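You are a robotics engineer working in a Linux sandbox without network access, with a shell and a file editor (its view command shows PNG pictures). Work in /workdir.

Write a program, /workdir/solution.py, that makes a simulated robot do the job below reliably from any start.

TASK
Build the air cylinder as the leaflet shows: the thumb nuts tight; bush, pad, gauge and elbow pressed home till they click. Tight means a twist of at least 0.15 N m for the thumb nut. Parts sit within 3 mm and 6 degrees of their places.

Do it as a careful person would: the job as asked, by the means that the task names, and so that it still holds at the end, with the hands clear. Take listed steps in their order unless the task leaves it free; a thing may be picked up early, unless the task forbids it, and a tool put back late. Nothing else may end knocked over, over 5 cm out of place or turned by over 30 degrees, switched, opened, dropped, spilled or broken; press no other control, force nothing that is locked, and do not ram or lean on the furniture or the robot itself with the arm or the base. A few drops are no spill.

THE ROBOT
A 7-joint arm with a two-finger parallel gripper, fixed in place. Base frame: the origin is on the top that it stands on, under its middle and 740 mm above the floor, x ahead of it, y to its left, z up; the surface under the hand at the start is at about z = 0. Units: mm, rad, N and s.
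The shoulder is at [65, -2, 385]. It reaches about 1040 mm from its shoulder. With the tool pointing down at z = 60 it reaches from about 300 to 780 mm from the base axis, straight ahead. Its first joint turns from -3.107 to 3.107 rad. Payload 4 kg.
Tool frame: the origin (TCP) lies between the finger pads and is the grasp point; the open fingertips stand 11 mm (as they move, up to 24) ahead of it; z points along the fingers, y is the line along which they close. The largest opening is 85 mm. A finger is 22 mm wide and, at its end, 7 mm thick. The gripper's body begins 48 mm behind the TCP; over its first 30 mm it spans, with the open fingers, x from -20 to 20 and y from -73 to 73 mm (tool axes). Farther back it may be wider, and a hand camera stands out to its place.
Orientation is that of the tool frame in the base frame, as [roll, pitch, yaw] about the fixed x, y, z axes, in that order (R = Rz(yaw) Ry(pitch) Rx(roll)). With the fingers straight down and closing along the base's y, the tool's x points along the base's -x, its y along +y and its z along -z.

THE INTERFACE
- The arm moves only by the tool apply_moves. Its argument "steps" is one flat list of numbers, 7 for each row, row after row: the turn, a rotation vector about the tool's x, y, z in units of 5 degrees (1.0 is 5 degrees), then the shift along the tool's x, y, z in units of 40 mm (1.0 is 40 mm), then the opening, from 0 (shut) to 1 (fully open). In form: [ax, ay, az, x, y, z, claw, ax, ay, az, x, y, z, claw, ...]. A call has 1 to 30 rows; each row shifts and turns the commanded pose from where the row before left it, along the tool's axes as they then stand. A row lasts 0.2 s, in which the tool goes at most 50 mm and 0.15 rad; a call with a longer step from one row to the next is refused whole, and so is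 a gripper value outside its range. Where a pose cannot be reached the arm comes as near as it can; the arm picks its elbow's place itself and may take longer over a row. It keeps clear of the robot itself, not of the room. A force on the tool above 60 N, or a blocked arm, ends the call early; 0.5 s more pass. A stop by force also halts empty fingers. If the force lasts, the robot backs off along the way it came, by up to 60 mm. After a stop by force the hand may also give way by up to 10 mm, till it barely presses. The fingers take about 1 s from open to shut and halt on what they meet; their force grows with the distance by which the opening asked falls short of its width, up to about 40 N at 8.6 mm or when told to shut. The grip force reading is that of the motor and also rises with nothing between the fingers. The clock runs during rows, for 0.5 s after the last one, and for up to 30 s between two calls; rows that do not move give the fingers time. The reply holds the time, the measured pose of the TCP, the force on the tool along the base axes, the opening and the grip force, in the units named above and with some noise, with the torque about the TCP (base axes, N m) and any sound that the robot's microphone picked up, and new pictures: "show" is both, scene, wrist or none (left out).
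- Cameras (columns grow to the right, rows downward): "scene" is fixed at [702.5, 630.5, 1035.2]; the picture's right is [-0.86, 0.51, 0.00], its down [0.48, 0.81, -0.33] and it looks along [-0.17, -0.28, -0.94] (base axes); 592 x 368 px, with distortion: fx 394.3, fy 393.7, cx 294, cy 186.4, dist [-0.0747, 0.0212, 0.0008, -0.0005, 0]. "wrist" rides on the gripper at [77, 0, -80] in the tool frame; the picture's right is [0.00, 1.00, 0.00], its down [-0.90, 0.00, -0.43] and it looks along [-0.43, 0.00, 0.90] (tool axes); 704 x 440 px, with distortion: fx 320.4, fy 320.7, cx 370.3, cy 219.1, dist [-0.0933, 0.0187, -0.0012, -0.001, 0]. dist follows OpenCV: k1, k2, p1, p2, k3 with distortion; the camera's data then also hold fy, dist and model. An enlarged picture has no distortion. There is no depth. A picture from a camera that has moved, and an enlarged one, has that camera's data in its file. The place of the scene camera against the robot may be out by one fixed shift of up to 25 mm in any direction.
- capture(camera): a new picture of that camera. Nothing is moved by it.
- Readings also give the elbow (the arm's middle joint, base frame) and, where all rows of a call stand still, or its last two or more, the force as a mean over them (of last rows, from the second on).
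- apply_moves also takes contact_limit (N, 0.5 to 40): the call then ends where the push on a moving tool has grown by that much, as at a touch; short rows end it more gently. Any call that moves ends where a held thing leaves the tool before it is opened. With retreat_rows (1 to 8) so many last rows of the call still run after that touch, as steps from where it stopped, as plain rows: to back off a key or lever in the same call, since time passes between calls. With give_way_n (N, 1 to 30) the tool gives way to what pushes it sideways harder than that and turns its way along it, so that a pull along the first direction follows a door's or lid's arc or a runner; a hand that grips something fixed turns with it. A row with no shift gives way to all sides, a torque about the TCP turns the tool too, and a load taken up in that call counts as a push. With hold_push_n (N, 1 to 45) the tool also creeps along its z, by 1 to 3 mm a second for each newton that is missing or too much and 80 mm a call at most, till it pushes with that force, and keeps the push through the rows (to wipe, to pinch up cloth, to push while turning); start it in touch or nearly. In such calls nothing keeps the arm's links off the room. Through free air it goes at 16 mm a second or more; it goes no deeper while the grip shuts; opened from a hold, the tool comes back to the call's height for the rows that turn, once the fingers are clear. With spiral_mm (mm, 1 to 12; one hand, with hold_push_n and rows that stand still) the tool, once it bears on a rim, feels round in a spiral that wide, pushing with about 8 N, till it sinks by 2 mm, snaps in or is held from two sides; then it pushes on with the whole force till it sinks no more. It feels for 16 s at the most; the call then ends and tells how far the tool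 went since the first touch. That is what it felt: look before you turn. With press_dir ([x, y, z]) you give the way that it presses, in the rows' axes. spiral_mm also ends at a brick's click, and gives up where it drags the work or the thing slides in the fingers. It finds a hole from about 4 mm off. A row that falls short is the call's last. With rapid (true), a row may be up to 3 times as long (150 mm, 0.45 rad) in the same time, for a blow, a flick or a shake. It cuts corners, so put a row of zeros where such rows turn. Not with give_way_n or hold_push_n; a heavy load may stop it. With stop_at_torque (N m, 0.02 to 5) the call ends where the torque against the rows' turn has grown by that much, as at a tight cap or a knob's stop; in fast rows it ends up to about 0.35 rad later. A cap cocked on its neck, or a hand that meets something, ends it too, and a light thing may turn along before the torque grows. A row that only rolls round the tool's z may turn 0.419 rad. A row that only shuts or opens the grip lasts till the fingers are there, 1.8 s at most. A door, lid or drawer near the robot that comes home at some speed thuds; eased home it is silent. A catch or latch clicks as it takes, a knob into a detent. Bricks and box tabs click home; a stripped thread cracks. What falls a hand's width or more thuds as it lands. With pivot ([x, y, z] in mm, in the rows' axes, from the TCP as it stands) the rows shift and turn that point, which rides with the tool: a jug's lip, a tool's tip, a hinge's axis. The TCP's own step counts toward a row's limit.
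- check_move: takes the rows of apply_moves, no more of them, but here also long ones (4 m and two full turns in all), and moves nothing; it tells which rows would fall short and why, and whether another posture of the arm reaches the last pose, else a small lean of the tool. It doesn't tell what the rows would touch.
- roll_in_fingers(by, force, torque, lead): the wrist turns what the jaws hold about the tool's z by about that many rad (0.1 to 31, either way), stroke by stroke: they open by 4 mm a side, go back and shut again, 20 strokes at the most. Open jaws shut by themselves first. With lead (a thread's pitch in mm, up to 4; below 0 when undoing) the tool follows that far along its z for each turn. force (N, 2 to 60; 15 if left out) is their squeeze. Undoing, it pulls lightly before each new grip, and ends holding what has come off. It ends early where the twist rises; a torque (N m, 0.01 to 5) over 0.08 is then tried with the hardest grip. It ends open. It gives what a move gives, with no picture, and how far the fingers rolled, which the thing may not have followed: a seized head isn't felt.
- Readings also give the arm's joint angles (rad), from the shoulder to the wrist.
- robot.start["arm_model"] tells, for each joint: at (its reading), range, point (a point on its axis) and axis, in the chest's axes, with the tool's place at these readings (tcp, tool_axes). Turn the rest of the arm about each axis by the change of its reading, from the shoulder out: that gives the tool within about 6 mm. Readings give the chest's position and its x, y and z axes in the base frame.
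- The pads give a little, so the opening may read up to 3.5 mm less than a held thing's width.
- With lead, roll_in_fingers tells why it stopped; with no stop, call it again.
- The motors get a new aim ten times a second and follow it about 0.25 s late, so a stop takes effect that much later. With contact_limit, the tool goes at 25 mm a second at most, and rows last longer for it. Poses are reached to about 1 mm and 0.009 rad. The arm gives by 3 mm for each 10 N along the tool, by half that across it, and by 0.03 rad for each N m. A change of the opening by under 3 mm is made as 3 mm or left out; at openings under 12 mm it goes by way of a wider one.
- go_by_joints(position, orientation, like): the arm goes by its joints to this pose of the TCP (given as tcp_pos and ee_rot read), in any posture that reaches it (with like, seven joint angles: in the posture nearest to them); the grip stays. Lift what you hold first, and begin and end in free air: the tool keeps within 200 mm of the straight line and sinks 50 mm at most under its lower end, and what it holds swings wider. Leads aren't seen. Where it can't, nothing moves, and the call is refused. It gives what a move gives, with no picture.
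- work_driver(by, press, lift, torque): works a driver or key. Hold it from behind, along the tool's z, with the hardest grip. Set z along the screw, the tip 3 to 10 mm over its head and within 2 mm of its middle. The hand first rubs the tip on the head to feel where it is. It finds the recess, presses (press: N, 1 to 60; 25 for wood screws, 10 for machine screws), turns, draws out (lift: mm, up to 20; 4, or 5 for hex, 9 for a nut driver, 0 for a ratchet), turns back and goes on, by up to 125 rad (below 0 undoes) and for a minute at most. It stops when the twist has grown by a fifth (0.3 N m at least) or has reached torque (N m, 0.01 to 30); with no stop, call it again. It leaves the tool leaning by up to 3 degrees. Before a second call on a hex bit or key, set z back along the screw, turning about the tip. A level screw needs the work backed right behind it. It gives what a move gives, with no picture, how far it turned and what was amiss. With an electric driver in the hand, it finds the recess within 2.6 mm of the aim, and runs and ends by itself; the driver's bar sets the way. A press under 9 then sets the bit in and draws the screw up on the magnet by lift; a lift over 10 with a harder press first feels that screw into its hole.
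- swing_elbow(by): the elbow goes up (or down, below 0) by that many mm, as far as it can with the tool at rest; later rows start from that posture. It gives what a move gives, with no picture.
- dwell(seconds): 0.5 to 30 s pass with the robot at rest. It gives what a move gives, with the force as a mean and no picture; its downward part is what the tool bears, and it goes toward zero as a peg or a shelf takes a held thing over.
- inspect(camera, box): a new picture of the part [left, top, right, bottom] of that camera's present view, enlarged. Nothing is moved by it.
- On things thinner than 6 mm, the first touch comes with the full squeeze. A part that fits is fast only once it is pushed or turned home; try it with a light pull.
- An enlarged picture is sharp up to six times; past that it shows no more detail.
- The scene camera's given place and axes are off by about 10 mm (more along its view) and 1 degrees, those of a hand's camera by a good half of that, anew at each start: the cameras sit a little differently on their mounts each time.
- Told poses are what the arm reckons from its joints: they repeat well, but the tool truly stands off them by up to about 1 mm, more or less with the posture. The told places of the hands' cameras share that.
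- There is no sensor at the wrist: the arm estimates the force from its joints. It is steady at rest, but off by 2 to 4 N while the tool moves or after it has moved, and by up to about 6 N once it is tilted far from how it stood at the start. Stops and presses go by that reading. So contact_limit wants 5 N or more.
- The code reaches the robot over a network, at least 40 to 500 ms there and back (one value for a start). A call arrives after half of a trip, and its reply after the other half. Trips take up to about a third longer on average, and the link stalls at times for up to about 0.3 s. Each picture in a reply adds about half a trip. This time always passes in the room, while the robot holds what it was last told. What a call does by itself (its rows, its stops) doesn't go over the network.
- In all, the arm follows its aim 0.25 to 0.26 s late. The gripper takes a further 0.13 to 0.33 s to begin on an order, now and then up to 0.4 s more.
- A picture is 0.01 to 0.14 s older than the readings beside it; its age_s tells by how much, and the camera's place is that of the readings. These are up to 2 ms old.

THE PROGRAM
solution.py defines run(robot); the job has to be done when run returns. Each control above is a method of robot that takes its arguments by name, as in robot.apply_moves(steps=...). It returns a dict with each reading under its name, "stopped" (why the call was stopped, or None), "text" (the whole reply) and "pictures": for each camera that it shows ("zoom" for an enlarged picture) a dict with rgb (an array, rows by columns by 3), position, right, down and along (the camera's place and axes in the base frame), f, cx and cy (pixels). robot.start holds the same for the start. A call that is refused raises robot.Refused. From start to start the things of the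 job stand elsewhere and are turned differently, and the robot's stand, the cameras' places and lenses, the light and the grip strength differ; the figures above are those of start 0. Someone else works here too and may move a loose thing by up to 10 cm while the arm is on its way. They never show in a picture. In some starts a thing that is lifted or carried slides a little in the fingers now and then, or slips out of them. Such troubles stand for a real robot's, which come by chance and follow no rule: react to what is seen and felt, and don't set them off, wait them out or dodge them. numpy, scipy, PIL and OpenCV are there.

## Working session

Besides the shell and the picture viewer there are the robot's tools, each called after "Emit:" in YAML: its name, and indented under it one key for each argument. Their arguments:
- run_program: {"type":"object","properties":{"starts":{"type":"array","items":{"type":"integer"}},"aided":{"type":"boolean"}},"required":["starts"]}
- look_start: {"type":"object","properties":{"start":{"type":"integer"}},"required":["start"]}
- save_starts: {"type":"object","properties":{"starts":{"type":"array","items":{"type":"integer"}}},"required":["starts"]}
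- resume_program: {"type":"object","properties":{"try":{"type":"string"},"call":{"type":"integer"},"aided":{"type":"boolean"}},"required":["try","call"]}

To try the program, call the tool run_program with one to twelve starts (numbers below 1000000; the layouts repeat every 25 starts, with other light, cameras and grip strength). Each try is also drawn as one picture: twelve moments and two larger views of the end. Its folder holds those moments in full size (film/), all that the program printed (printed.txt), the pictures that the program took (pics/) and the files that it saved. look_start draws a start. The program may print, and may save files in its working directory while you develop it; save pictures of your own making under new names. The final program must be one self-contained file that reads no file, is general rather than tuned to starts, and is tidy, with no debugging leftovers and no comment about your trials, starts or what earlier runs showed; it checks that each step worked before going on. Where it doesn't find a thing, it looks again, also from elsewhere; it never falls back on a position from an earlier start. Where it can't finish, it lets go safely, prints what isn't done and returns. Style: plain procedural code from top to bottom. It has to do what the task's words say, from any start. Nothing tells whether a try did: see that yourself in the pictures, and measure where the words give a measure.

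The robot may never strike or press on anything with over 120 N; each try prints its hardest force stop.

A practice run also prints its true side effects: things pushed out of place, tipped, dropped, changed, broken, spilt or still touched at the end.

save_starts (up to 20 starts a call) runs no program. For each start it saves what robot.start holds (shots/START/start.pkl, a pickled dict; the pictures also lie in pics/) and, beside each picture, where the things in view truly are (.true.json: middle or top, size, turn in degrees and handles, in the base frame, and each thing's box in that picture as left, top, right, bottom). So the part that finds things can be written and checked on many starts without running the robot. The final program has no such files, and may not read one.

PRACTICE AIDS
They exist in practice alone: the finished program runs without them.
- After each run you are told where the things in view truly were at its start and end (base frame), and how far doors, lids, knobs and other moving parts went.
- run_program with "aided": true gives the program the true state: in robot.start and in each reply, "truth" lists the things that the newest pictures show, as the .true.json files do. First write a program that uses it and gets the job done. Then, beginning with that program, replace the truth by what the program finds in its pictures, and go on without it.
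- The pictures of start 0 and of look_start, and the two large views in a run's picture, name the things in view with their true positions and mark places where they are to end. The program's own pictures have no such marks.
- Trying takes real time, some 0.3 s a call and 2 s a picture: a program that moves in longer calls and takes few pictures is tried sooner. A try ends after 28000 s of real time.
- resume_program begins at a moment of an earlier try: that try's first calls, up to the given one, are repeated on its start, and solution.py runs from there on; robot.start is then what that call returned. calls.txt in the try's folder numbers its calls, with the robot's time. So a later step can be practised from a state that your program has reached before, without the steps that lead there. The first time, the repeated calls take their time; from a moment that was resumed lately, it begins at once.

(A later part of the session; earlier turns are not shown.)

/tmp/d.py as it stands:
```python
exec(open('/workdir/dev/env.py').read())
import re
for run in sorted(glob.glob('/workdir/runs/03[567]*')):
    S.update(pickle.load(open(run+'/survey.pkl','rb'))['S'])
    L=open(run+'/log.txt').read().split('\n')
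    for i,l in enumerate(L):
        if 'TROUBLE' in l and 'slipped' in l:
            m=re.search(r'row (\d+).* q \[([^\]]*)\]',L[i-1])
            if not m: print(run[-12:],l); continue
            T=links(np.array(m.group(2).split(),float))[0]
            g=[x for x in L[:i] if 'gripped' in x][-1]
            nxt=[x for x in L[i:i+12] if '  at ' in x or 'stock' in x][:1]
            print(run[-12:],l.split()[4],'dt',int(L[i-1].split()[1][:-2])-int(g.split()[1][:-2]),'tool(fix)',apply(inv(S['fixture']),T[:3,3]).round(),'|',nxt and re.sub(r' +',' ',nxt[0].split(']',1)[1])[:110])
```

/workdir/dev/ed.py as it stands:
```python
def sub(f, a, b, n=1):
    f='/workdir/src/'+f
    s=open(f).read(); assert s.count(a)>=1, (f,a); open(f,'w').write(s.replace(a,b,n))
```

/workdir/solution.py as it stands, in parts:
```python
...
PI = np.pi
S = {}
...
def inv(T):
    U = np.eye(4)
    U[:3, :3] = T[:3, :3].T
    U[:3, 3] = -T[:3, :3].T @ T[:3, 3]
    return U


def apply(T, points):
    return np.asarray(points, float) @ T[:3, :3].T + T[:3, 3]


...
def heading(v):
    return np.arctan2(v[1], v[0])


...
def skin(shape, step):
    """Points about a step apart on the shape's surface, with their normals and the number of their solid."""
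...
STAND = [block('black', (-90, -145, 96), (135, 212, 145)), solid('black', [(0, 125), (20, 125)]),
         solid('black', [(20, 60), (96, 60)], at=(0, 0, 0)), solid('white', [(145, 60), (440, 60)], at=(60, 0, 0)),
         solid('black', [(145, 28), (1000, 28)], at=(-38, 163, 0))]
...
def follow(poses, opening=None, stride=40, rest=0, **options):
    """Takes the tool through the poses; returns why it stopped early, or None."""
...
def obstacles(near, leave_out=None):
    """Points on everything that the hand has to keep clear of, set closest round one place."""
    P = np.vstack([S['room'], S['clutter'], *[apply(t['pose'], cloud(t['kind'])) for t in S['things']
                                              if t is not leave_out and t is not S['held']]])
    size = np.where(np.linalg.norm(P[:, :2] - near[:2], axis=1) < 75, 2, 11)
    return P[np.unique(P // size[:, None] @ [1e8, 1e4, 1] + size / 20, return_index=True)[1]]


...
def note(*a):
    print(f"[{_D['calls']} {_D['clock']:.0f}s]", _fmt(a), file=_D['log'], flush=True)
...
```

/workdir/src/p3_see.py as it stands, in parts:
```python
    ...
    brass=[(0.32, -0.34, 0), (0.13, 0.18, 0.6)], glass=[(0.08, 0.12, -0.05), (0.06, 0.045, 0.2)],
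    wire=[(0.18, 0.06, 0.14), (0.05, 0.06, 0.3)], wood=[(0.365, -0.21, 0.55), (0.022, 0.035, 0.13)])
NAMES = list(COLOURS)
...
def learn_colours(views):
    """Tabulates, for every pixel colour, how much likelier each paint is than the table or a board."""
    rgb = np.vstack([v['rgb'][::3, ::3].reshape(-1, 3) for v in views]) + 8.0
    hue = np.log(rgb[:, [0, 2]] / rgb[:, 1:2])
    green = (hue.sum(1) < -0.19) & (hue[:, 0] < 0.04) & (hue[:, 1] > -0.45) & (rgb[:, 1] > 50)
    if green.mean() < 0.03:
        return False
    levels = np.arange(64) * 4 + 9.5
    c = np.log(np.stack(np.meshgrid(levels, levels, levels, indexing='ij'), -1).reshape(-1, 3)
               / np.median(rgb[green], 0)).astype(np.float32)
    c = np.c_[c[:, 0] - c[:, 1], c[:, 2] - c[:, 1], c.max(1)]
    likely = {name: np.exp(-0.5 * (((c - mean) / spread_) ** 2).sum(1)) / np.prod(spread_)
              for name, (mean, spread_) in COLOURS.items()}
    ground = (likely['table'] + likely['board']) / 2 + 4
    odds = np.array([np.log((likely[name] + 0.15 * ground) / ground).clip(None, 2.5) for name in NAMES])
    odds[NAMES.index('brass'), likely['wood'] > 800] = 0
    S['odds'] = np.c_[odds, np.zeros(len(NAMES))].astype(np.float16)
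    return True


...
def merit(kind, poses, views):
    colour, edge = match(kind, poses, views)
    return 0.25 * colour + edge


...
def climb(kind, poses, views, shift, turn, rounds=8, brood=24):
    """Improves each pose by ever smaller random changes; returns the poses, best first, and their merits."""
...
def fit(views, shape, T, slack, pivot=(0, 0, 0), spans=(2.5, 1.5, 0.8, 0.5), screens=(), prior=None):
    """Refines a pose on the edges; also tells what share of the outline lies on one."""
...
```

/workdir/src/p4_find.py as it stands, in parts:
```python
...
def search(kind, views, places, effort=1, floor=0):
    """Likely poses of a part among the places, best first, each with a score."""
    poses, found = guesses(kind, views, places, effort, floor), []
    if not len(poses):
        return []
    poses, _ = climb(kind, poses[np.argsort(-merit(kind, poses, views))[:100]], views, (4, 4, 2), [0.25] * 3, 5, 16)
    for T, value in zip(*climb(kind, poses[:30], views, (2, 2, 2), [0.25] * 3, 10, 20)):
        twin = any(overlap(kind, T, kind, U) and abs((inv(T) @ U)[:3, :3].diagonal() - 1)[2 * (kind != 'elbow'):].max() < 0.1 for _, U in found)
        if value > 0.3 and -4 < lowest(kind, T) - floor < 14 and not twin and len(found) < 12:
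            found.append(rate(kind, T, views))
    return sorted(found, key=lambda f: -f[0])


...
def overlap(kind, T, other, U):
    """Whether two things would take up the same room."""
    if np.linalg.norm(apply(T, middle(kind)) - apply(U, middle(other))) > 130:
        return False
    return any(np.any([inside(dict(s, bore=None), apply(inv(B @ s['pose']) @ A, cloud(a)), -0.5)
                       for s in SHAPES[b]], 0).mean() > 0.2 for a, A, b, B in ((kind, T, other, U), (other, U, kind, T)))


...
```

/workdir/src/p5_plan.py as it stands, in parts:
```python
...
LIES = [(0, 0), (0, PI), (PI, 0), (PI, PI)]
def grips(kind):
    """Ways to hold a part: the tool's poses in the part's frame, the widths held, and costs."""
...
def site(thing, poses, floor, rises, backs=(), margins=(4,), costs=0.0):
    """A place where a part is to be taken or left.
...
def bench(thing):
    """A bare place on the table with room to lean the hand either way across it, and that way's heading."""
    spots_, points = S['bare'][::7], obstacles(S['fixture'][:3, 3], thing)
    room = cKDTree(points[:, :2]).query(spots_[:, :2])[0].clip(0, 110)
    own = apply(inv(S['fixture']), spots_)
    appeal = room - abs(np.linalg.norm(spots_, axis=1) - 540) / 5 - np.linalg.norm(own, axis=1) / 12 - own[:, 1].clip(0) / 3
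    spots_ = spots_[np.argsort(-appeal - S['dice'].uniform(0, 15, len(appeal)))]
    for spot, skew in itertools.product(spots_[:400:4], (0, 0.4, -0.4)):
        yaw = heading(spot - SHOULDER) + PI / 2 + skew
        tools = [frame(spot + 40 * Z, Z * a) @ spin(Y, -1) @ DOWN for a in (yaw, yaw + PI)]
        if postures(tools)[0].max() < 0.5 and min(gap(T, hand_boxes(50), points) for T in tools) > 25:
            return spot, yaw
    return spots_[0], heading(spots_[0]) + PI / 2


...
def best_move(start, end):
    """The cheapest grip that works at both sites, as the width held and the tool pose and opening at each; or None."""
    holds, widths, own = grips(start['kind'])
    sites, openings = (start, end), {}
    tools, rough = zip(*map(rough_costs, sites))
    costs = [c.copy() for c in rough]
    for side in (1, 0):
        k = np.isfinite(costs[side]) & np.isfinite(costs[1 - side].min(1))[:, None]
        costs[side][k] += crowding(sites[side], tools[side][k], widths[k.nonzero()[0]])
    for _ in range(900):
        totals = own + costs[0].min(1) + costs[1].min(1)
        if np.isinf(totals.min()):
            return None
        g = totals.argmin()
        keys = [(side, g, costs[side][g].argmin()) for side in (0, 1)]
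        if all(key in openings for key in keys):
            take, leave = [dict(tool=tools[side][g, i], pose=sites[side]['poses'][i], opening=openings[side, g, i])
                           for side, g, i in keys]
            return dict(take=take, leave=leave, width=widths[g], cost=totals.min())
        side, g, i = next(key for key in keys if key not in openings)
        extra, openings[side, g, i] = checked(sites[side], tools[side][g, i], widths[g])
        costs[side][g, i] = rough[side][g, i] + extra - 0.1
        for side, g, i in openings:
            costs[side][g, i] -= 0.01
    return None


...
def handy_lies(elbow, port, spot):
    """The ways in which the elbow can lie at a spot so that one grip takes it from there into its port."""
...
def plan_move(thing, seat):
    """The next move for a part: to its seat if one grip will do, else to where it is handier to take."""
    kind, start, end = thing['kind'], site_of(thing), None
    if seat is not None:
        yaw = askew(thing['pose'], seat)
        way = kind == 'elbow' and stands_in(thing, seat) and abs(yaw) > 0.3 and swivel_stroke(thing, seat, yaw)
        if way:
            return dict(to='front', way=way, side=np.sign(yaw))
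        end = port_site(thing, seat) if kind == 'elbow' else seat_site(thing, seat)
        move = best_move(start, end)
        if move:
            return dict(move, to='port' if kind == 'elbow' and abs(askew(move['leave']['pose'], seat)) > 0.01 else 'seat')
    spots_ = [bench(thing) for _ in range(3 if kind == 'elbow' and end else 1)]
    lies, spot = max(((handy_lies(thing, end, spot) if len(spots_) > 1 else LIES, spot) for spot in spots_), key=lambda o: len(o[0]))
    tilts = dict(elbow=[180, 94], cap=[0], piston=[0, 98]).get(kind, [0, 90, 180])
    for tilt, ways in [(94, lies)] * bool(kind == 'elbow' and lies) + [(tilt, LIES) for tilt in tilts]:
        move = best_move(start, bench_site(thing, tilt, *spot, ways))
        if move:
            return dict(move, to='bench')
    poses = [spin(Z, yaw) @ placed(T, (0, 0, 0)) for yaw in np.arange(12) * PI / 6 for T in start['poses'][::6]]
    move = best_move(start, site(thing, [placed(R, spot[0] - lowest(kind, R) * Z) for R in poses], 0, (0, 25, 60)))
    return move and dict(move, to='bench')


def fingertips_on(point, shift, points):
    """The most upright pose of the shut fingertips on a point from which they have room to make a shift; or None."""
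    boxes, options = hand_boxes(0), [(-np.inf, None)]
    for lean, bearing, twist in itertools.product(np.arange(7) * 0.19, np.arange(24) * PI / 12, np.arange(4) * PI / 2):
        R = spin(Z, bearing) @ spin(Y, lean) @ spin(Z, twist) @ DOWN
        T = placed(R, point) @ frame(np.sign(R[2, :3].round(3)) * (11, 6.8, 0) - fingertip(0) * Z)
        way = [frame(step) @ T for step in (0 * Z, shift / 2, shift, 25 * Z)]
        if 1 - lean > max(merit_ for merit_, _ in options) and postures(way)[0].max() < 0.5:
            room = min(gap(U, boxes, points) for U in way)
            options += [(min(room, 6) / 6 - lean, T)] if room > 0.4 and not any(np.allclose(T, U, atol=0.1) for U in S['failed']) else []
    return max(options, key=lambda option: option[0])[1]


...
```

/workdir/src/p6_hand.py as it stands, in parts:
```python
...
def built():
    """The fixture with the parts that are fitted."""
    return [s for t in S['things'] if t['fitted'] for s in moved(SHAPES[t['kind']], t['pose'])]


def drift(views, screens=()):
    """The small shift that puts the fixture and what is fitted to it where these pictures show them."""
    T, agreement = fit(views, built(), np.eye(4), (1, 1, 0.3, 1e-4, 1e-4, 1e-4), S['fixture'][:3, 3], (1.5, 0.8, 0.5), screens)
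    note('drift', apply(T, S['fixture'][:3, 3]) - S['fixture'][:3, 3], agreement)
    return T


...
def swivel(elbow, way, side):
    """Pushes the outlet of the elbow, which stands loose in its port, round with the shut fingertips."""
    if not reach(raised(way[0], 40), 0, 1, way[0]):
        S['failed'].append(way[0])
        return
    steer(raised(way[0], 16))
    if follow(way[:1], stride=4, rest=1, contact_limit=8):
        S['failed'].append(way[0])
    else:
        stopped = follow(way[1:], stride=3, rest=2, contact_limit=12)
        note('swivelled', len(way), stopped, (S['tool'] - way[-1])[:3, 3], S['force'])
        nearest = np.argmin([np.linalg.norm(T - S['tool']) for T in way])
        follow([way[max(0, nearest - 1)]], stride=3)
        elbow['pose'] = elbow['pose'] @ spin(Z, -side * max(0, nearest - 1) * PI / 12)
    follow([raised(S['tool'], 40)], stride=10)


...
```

View /tmp/p.png

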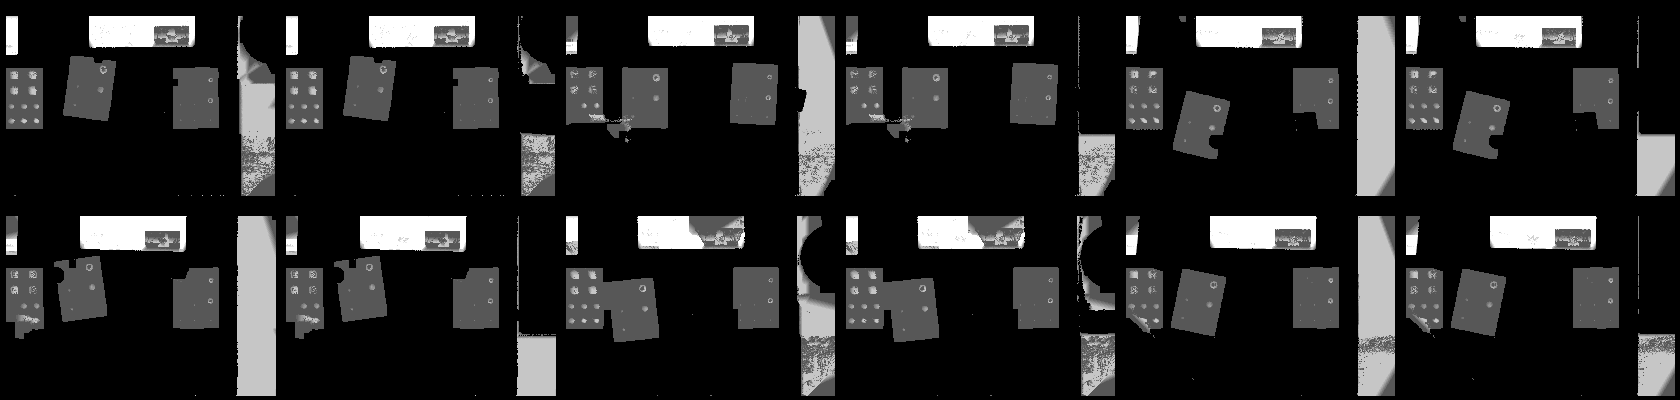

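```bash
cd /workdir && cat > /tmp/g.py <<'E'
import glob,re,collections,numpy as np,pickle
for run in sorted(glob.glob('/workdir/runs/03[5679]*')):
    L=open(run+'/log.txt').read().split('\n'); kind=None; touched=set()
    for i,l in enumerate(L):
        m=re.search(r'\] locate (\w+) ([\d.]+)',l)
        if m: kind=m.group(1); rad=float(m.group(2))
        if 'TROUBLE' in l or 'drag' in l or 'gripped' in l: touched.add(kind)
        if 'check' in l: touched.discard(kind)
        m=re.search(r'  at .* moved \[([^\]]*)\]',l)
        if m and kind not in touched:
            d=np.array(m.group(1).split(),float)
            if np.hypot(*d[:2])>15: print(run[-12:],kind,l[:14],d)
E
python3 /tmp/g.py; sed -i 's/03\[567\]/039/' /tmp/d.py; python3 /tmp/d.py
```

```text
037_start240 elbow [967 1833s]    [-37.2 130.7   9. ]
039_start250 barrel dt 6 tool(fix) [ 25.  71. 170.] |  at 1.26 [531.3 188.8 0. ] tilt 0.26 low -0.00 moved [ 1.4 -2. -0.1]
039_start250 spring dt 5 tool(fix) [-99.  35. 186.] |  at 1.08 [578. 70.5 18. ] tilt 90.72 low 2.12 moved [ -54.1 -133.7 18.2]
039_start250 nut dt 5 tool(fix) [148.  77. 177.] |  at 1.72 [390. 208.3 9. ] tilt 0.28 low 9.00 moved [1.1 0.1 8.9]
039_start250 elbow dt 9 tool(fix) [ 185. -132.   50.] |  at 1.59 [380.9 488.5 10.4] tilt 94.25 low 0.03 moved [-11.1 62. -0.2]
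039_start256 piston dt 5 tool(fix) [  72. -125.  138.] |  at 1.20 [468.4 361.7 24.3] tilt 100.15 low -2.51 moved [ 53.5 92. -52.7]
039_start256 piston dt 5 tool(fix) [  30. -129.  161.] |  at 1.64 [431.7 358.7 0. ] tilt 0.19 low -0.00 moved [-47.1 65.8 -0.4]
039_start257 nut dt 5 tool(fix) [214. 162.  58.] |  stock pad 1.73 [ 765.7 -305. 10.1] 0.78
039_start262 cap dt 5 tool(fix) [ 161. -141.   97.] |  at 1.86 [704.2 90.4 0. ] tilt 0.36 low -0.00 moved [ 31.3 -64.8 0.3]
039_start262 elbow dt 5 tool(fix) [220. -72.  94.] |  at 1.29 [626.5 222.6 5.2] tilt 71.19 low 0.73 moved [-89.2 -9. 11.1]
039_start268 pad dt 2 tool(fix) [188.  59.  40.] |  at 1.76 [773.3 278.3 9. ] tilt 0.23 low 9.00 moved [0.8 1.3 9.1]
```

```bash
cd /workdir && cat build.py && python3 build.py final && cp solution.py /tmp/final.py && python3 build.py && awk 'length>125{print FILENAME":"NR": "length}' /tmp/final.py | wc -l; awk 'length>128' /tmp/final.py; python3 - <<'E'
import ast
src=open('/tmp/final.py').read(); tree=ast.parse(src)
names={n.id for n in ast.walk(tree) if isinstance(n,ast.Name) and isinstance(n.ctx,ast.Load)}
for f in tree.body:
    if isinstance(f,ast.FunctionDef):
        if f.name not in names: print('unused fn',f.name)
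        st={n.id for n in ast.walk(f) if isinstance(n,ast.Name) and isinstance(n.ctx,ast.Store)}|{a.arg for a in f.args.args}
        ld={n.id for n in ast.walk(f) if isinstance(n,ast.Name) and isinstance(n.ctx,ast.Load)}
        if st-ld-{'_'}: print(f.name,st-ld-{'_'})
    elif isinstance(f,ast.Assign):
        for n in ast.walk(f.targets[0]):
            if isinstance(n,ast.Name) and n.id not in names: print('unused',n.id)
print(len(src.split('\n')))
E
sed -n 1,60p src/p0_geo.py
```

```text
import glob,sys,re
src=''.join(open(f).read() for f in sorted(glob.glob('/workdir/src/p*.py')))
if len(sys.argv)>1 and sys.argv[1]=='final':
    src=re.sub(r'(?m)^\s*(note|keep)\(.*\)\n','',src)
else:
    src=src.replace("import itertools\n","import itertools, os\nos.environ['OPENBLAS_NUM_THREADS']='1'\n",1)+open('/workdir/dev/hook.py').read()
    for f in sys.argv[1:]: src+=open(f).read()
compile(src,'solution.py','exec')
open('/workdir/solution.py','w').write(src); print(len(src.split('\n')),'lines')
2029 lines
2112 lines
13
        colour[k] += (S['odds'][paint, code].astype(np.float32) - 0.7 * S['odds'][paint, beside].astype(np.float32).clip(0)).mean(1)
        twin = any(overlap(kind, T, kind, U) and abs((inv(T) @ U)[:3, :3].diagonal() - 1)[2 * (kind != 'elbow'):].max() < 0.1 for _, U in found)
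    place = site(thing, poses, floor, np.linspace(0, arrives - let_go + 30, 7), costs=np.minimum(6 * np.abs(yaws), 1.5 + 0.3 * np.abs(yaws)))
    lies, spot = max(((handy_lies(thing, end, spot) if len(spots_) > 1 else LIES, spot) for spot in spots_), key=lambda o: len(o[0]))
            options += [(min(room, 6) / 6 - lean, T)] if room > 0.4 and not any(np.allclose(T, U, atol=0.1) for U in S['failed']) else []
             held=None, swung=False, things=[], mistaken=[], failed=[], heard='', room=skin(STAND, 12)[0], clutter=np.zeros((0, 3)), table=280,
best_move {'holds'}
drift {'agreement'}
swivel {'stopped'}
unused fn run
2029
"""Builds the air cylinder: finds the fixture and the parts with the hand camera, then fits them in the leaflet's order.

Lengths are in mm. A pose is a 4 x 4 matrix. A shape is a list of solids, each turned or drawn along its own z.
"""
import itertools

import cv2
import numpy as np
from scipy.spatial import cKDTree

X, Y, Z = np.eye(3)
PI = np.pi
S = {}


# ---------------------------------------------------------------- poses

def unit(v):
    return v / (np.linalg.norm(v, axis=-1, keepdims=True) + 1e-12)


def wrap(angle):
    return (angle + PI) % (2 * PI) - PI


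def frame(at=(0, 0, 0), turn=(0, 0, 0)):
    """The pose at a point, turned by a rotation vector."""
    T = np.eye(4)
    T[:3, :3] = cv2.Rodrigues(np.array(turn, float))[0]
    T[:3, 3] = at
    return T


def spin(axis, angle):
    return frame(turn=axis * angle)


def turns(vectors):
    """Rotation matrices of many rotation vectors."""
    a = np.linalg.norm(vectors, axis=1)[:, None, None]
    K = np.cross(np.eye(3), unit(vectors)[:, None])
    return np.eye(3) + np.sin(a) * K + (1 - np.cos(a)) * K @ K


def inv(T):
    U = np.eye(4)
    U[:3, :3] = T[:3, :3].T
    U[:3, 3] = -T[:3, :3].T @ T[:3, 3]
    return U


def apply(T, points):
    return np.asarray(points, float) @ T[:3, :3].T + T[:3, 3]


def turn_of(T):
    return cv2.Rodrigues(np.ascontiguousarray(T[:3, :3]))[0].ravel()


def angle_between(a, b):
```

```bash
cd /workdir && python3 - <<'E'
exec(open('/workdir/dev/ed.py').read())
sub('p3_see.py',"""        colour[k] += (S['odds'][paint, code].astype(np.float32) - 0.7 * S['odds'][paint, beside].astype(np.float32).clip(0)).mean(1)
""","""        on, off = (S['odds'][paint, c].astype(np.float32) for c in (code, beside))
        colour[k] += (on - 0.7 * off.clip(0)).mean(1)
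""")
sub('p4_find.py',"""        twin = any(overlap(kind, T, kind, U) and abs((inv(T) @ U)[:3, :3].diagonal() - 1)[2 * (kind != 'elbow'):].max() < 0.1 for _, U in found)
""","""        twin = any(overlap(kind, T, kind, U) and (inv(T) @ U).diagonal()[axes].min() > 0.9 for _, U in found)
""")
sub('p4_find.py',"""    poses, _ = climb(kind, poses[np.argsort(-merit(kind, poses, views))[:100]], views, (4, 4, 2), [0.25] * 3, 5, 16)
""","""    axes = [0, 1, 2] if kind == 'elbow' else [2]
    poses, _ = climb(kind, poses[np.argsort(-merit(kind, poses, views))[:100]], views, (4, 4, 2), [0.25] * 3, 5, 16)
""")
sub('p5_plan.py',"""    place = site(thing, poses, floor, np.linspace(0, arrives - let_go + 30, 7), costs=np.minimum(6 * np.abs(yaws), 1.5 + 0.3 * np.abs(yaws)))
""","""    costs = np.minimum(6 * np.abs(yaws), 1.5 + 0.3 * np.abs(yaws))
    place = site(thing, poses, floor, np.linspace(0, arrives - let_go + 30, 7), costs=costs)
""")
sub('p5_plan.py',"""    spots_ = [bench(thing) for _ in range(3 if kind == 'elbow' and end else 1)]
    lies, spot = max(((handy_lies(thing, end, spot) if len(spots_) > 1 else LIES, spot) for spot in spots_), key=lambda o: len(o[0]))
""","""    spot, lies = bench(thing), LIES
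    if kind == 'elbow' and end:
        offers = [(place, handy_lies(thing, end, place)) for place in (spot, bench(thing), bench(thing))]
        spot, lies = max(offers, key=lambda offer: len(offer[1]))
""")
sub('p5_plan.py',"""            options += [(min(room, 6) / 6 - lean, T)] if room > 0.4 and not any(np.allclose(T, U, atol=0.1) for U in S['failed']) else []
""","""            if room > 0.4 and not any(np.allclose(T, U, atol=0.1) for U in S['failed']):
                options.append((min(room, 6) / 6 - lean, T))
""")
sub('p9_run.py',"""             held=None, swung=False, things=[], mistaken=[], failed=[], heard='', room=skin(STAND, 12)[0], clutter=np.zeros((0, 3)), table=280,
             dice=np.random.default_rng(0))""","""             held=None, swung=False, things=[], mistaken=[], failed=[], heard='', room=skin(STAND, 12)[0],
             clutter=np.zeros((0, 3)), table=280, dice=np.random.default_rng(0))""")
sub('p5_plan.py',"    holds, widths, own = grips(start['kind'])","    _, widths, own = grips(start['kind'])")
sub('p6_hand.py',"""    T, agreement = fit(views, built(), np.eye(4), (1, 1, 0.3, 1e-4, 1e-4, 1e-4), S['fixture'][:3, 3], (1.5, 0.8, 0.5), screens)
    note('drift', apply(T, S['fixture'][:3, 3]) - S['fixture'][:3, 3], agreement)
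    return T
""","""    slack = (1, 1, 0.3, 1e-4, 1e-4, 1e-4)
    return fit(views, built(), np.eye(4), slack, S['fixture'][:3, 3], (1.5, 0.8, 0.5), screens)[0]
""")
sub('p6_hand.py',"""        stopped = follow(way[1:], stride=3, rest=2, contact_limit=12)
        note('swivelled', len(way), stopped,""","""        follow(way[1:], stride=3, rest=2, contact_limit=12)
        note('swivelled', len(way),""")
sub('p5_plan.py','''    spots_, points = S['bare'][::7], obstacles(S['fixture'][:3, 3], thing)
    room = cKDTree(points[:, :2]).query(spots_[:, :2])[0].clip(0, 110)
    own = apply(inv(S['fixture']), spots_)
    appeal = room - abs(np.linalg.norm(spots_, axis=1) - 540) / 5 - np.linalg.norm(own, axis=1) / 12 - own[:, 1].clip(0) / 3
    spots_ = spots_[np.argsort(-appeal - S['dice'].uniform(0, 15, len(appeal)))]
    for spot, skew in itertools.product(spots_[:400:4], (0, 0.4, -0.4)):''','''    bare, points = S['bare'][::7], obstacles(S['fixture'][:3, 3], thing)
    room = cKDTree(points[:, :2]).query(bare[:, :2])[0].clip(0, 110)
    own = apply(inv(S['fixture']), bare)
    appeal = room - abs(np.linalg.norm(bare, axis=1) - 540) / 5 - np.linalg.norm(own, axis=1) / 12 - own[:, 1].clip(0) / 3
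    bare = bare[np.argsort(-appeal - S['dice'].uniform(0, 15, len(appeal)))]
    for spot, skew in itertools.product(bare[:400:4], (0, 0.4, -0.4)):''')
sub('p5_plan.py',"    return spots_[0], heading(spots_[0]) + PI / 2","    return bare[0], heading(bare[0]) + PI / 2")
sub('p5_plan.py',"max(merit_ for merit_, _ in options)","max(worth for worth, _ in options)")
sub('p3_see.py',"""(((c - mean) / spread_) ** 2).sum(1)) / np.prod(spread_)
              for name, (mean, spread_) in""","""(((c - mean) / sigma) ** 2).sum(1)) / np.prod(sigma)
              for name, (mean, sigma) in""")
sub('p3_see.py',"wire=[(0.18, 0.06, 0.14), (0.05, 0.06, 0.3)], wood","wire=[(0.18, 0.06, 0.14), (0.05, 0.06, 0.3)], wood")
E
python3 build.py final; awk 'length>124{print length": "$0}' solution.py; python3 build.py; ONLY=elbow python3 dev/h2.py 3 8; python3 dev/h2.py 18
```

```text
2035 lines
126: SCORES = dict(dict.fromkeys(ORDER, (1.0, 1.4)), barrel=(0.8, 0.85), piston=(1.0, 1.15), spring=(1.0, 1.05), elbow=(1.0, 1.25))
127:         way += between(way[-1], goal, int(max(np.linalg.norm(step[:3, 3]) / stride, np.linalg.norm(turn_of(step)) / 0.13)) + 1)
126:         away = [room + 0.25 * np.linalg.norm((T - end)[:2, 3]) + 30 * np.linalg.norm((T - end)[:3, :3]) for end, room in ends]
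125:         way = route(way_out(S['tool'], lead, boxes, points), way_out(goal, lead, boxes, points)[::-1], boxes, points, onward)
127:         poses, _ = climb(kind, poses[np.argsort(-merit(kind, poses, views))[:48]], views, (2, 2, 2), (0.04, 0.04, 0.12), 6, 16)
125:     table, wood, board, steel = (S['odds'][NAMES.index(name)][small['code']] for name in ('table', 'wood', 'board', 'steel'))
127:     return dict(kind=thing['kind'], poses=np.array(poses), floor=floor, rises=rises, backs=backs, margins=margins, costs=costs,
125:         way = list(itertools.takewhile(lambda T: T is not None, (beside_outlet(hand, pose, side, points) for pose in poses)))
126:         in_the_way = any(apart(thing, t) < 4 and abs(thing['pose'][2, 2]) < 0.99 and kind == 'piston' for t in loose(earlier))
125:     """Finds a loose part of this kind, if need be by looking round afresh, and plans its next move (None if in its seat)."""
2117 lines
3 9s elbow 30>56B94:4.1 64>30P-30:7.5 SW17(-4) 15>15:2.2 yaws [-30. 180.]
8 6s elbow 10>11B94:2.7 64>30P-30:6.9 SW17(-4) 15>15:2.2 yaws [-30. 180.]
18 40s elbow DRAG[-26  36]@43 60>60B94:7.7 41>45B180:3.7 45>41B94:3.8 34>60P105:6.5 SW9(4) 0>0:2.4 yaws [-30. 180.]
```

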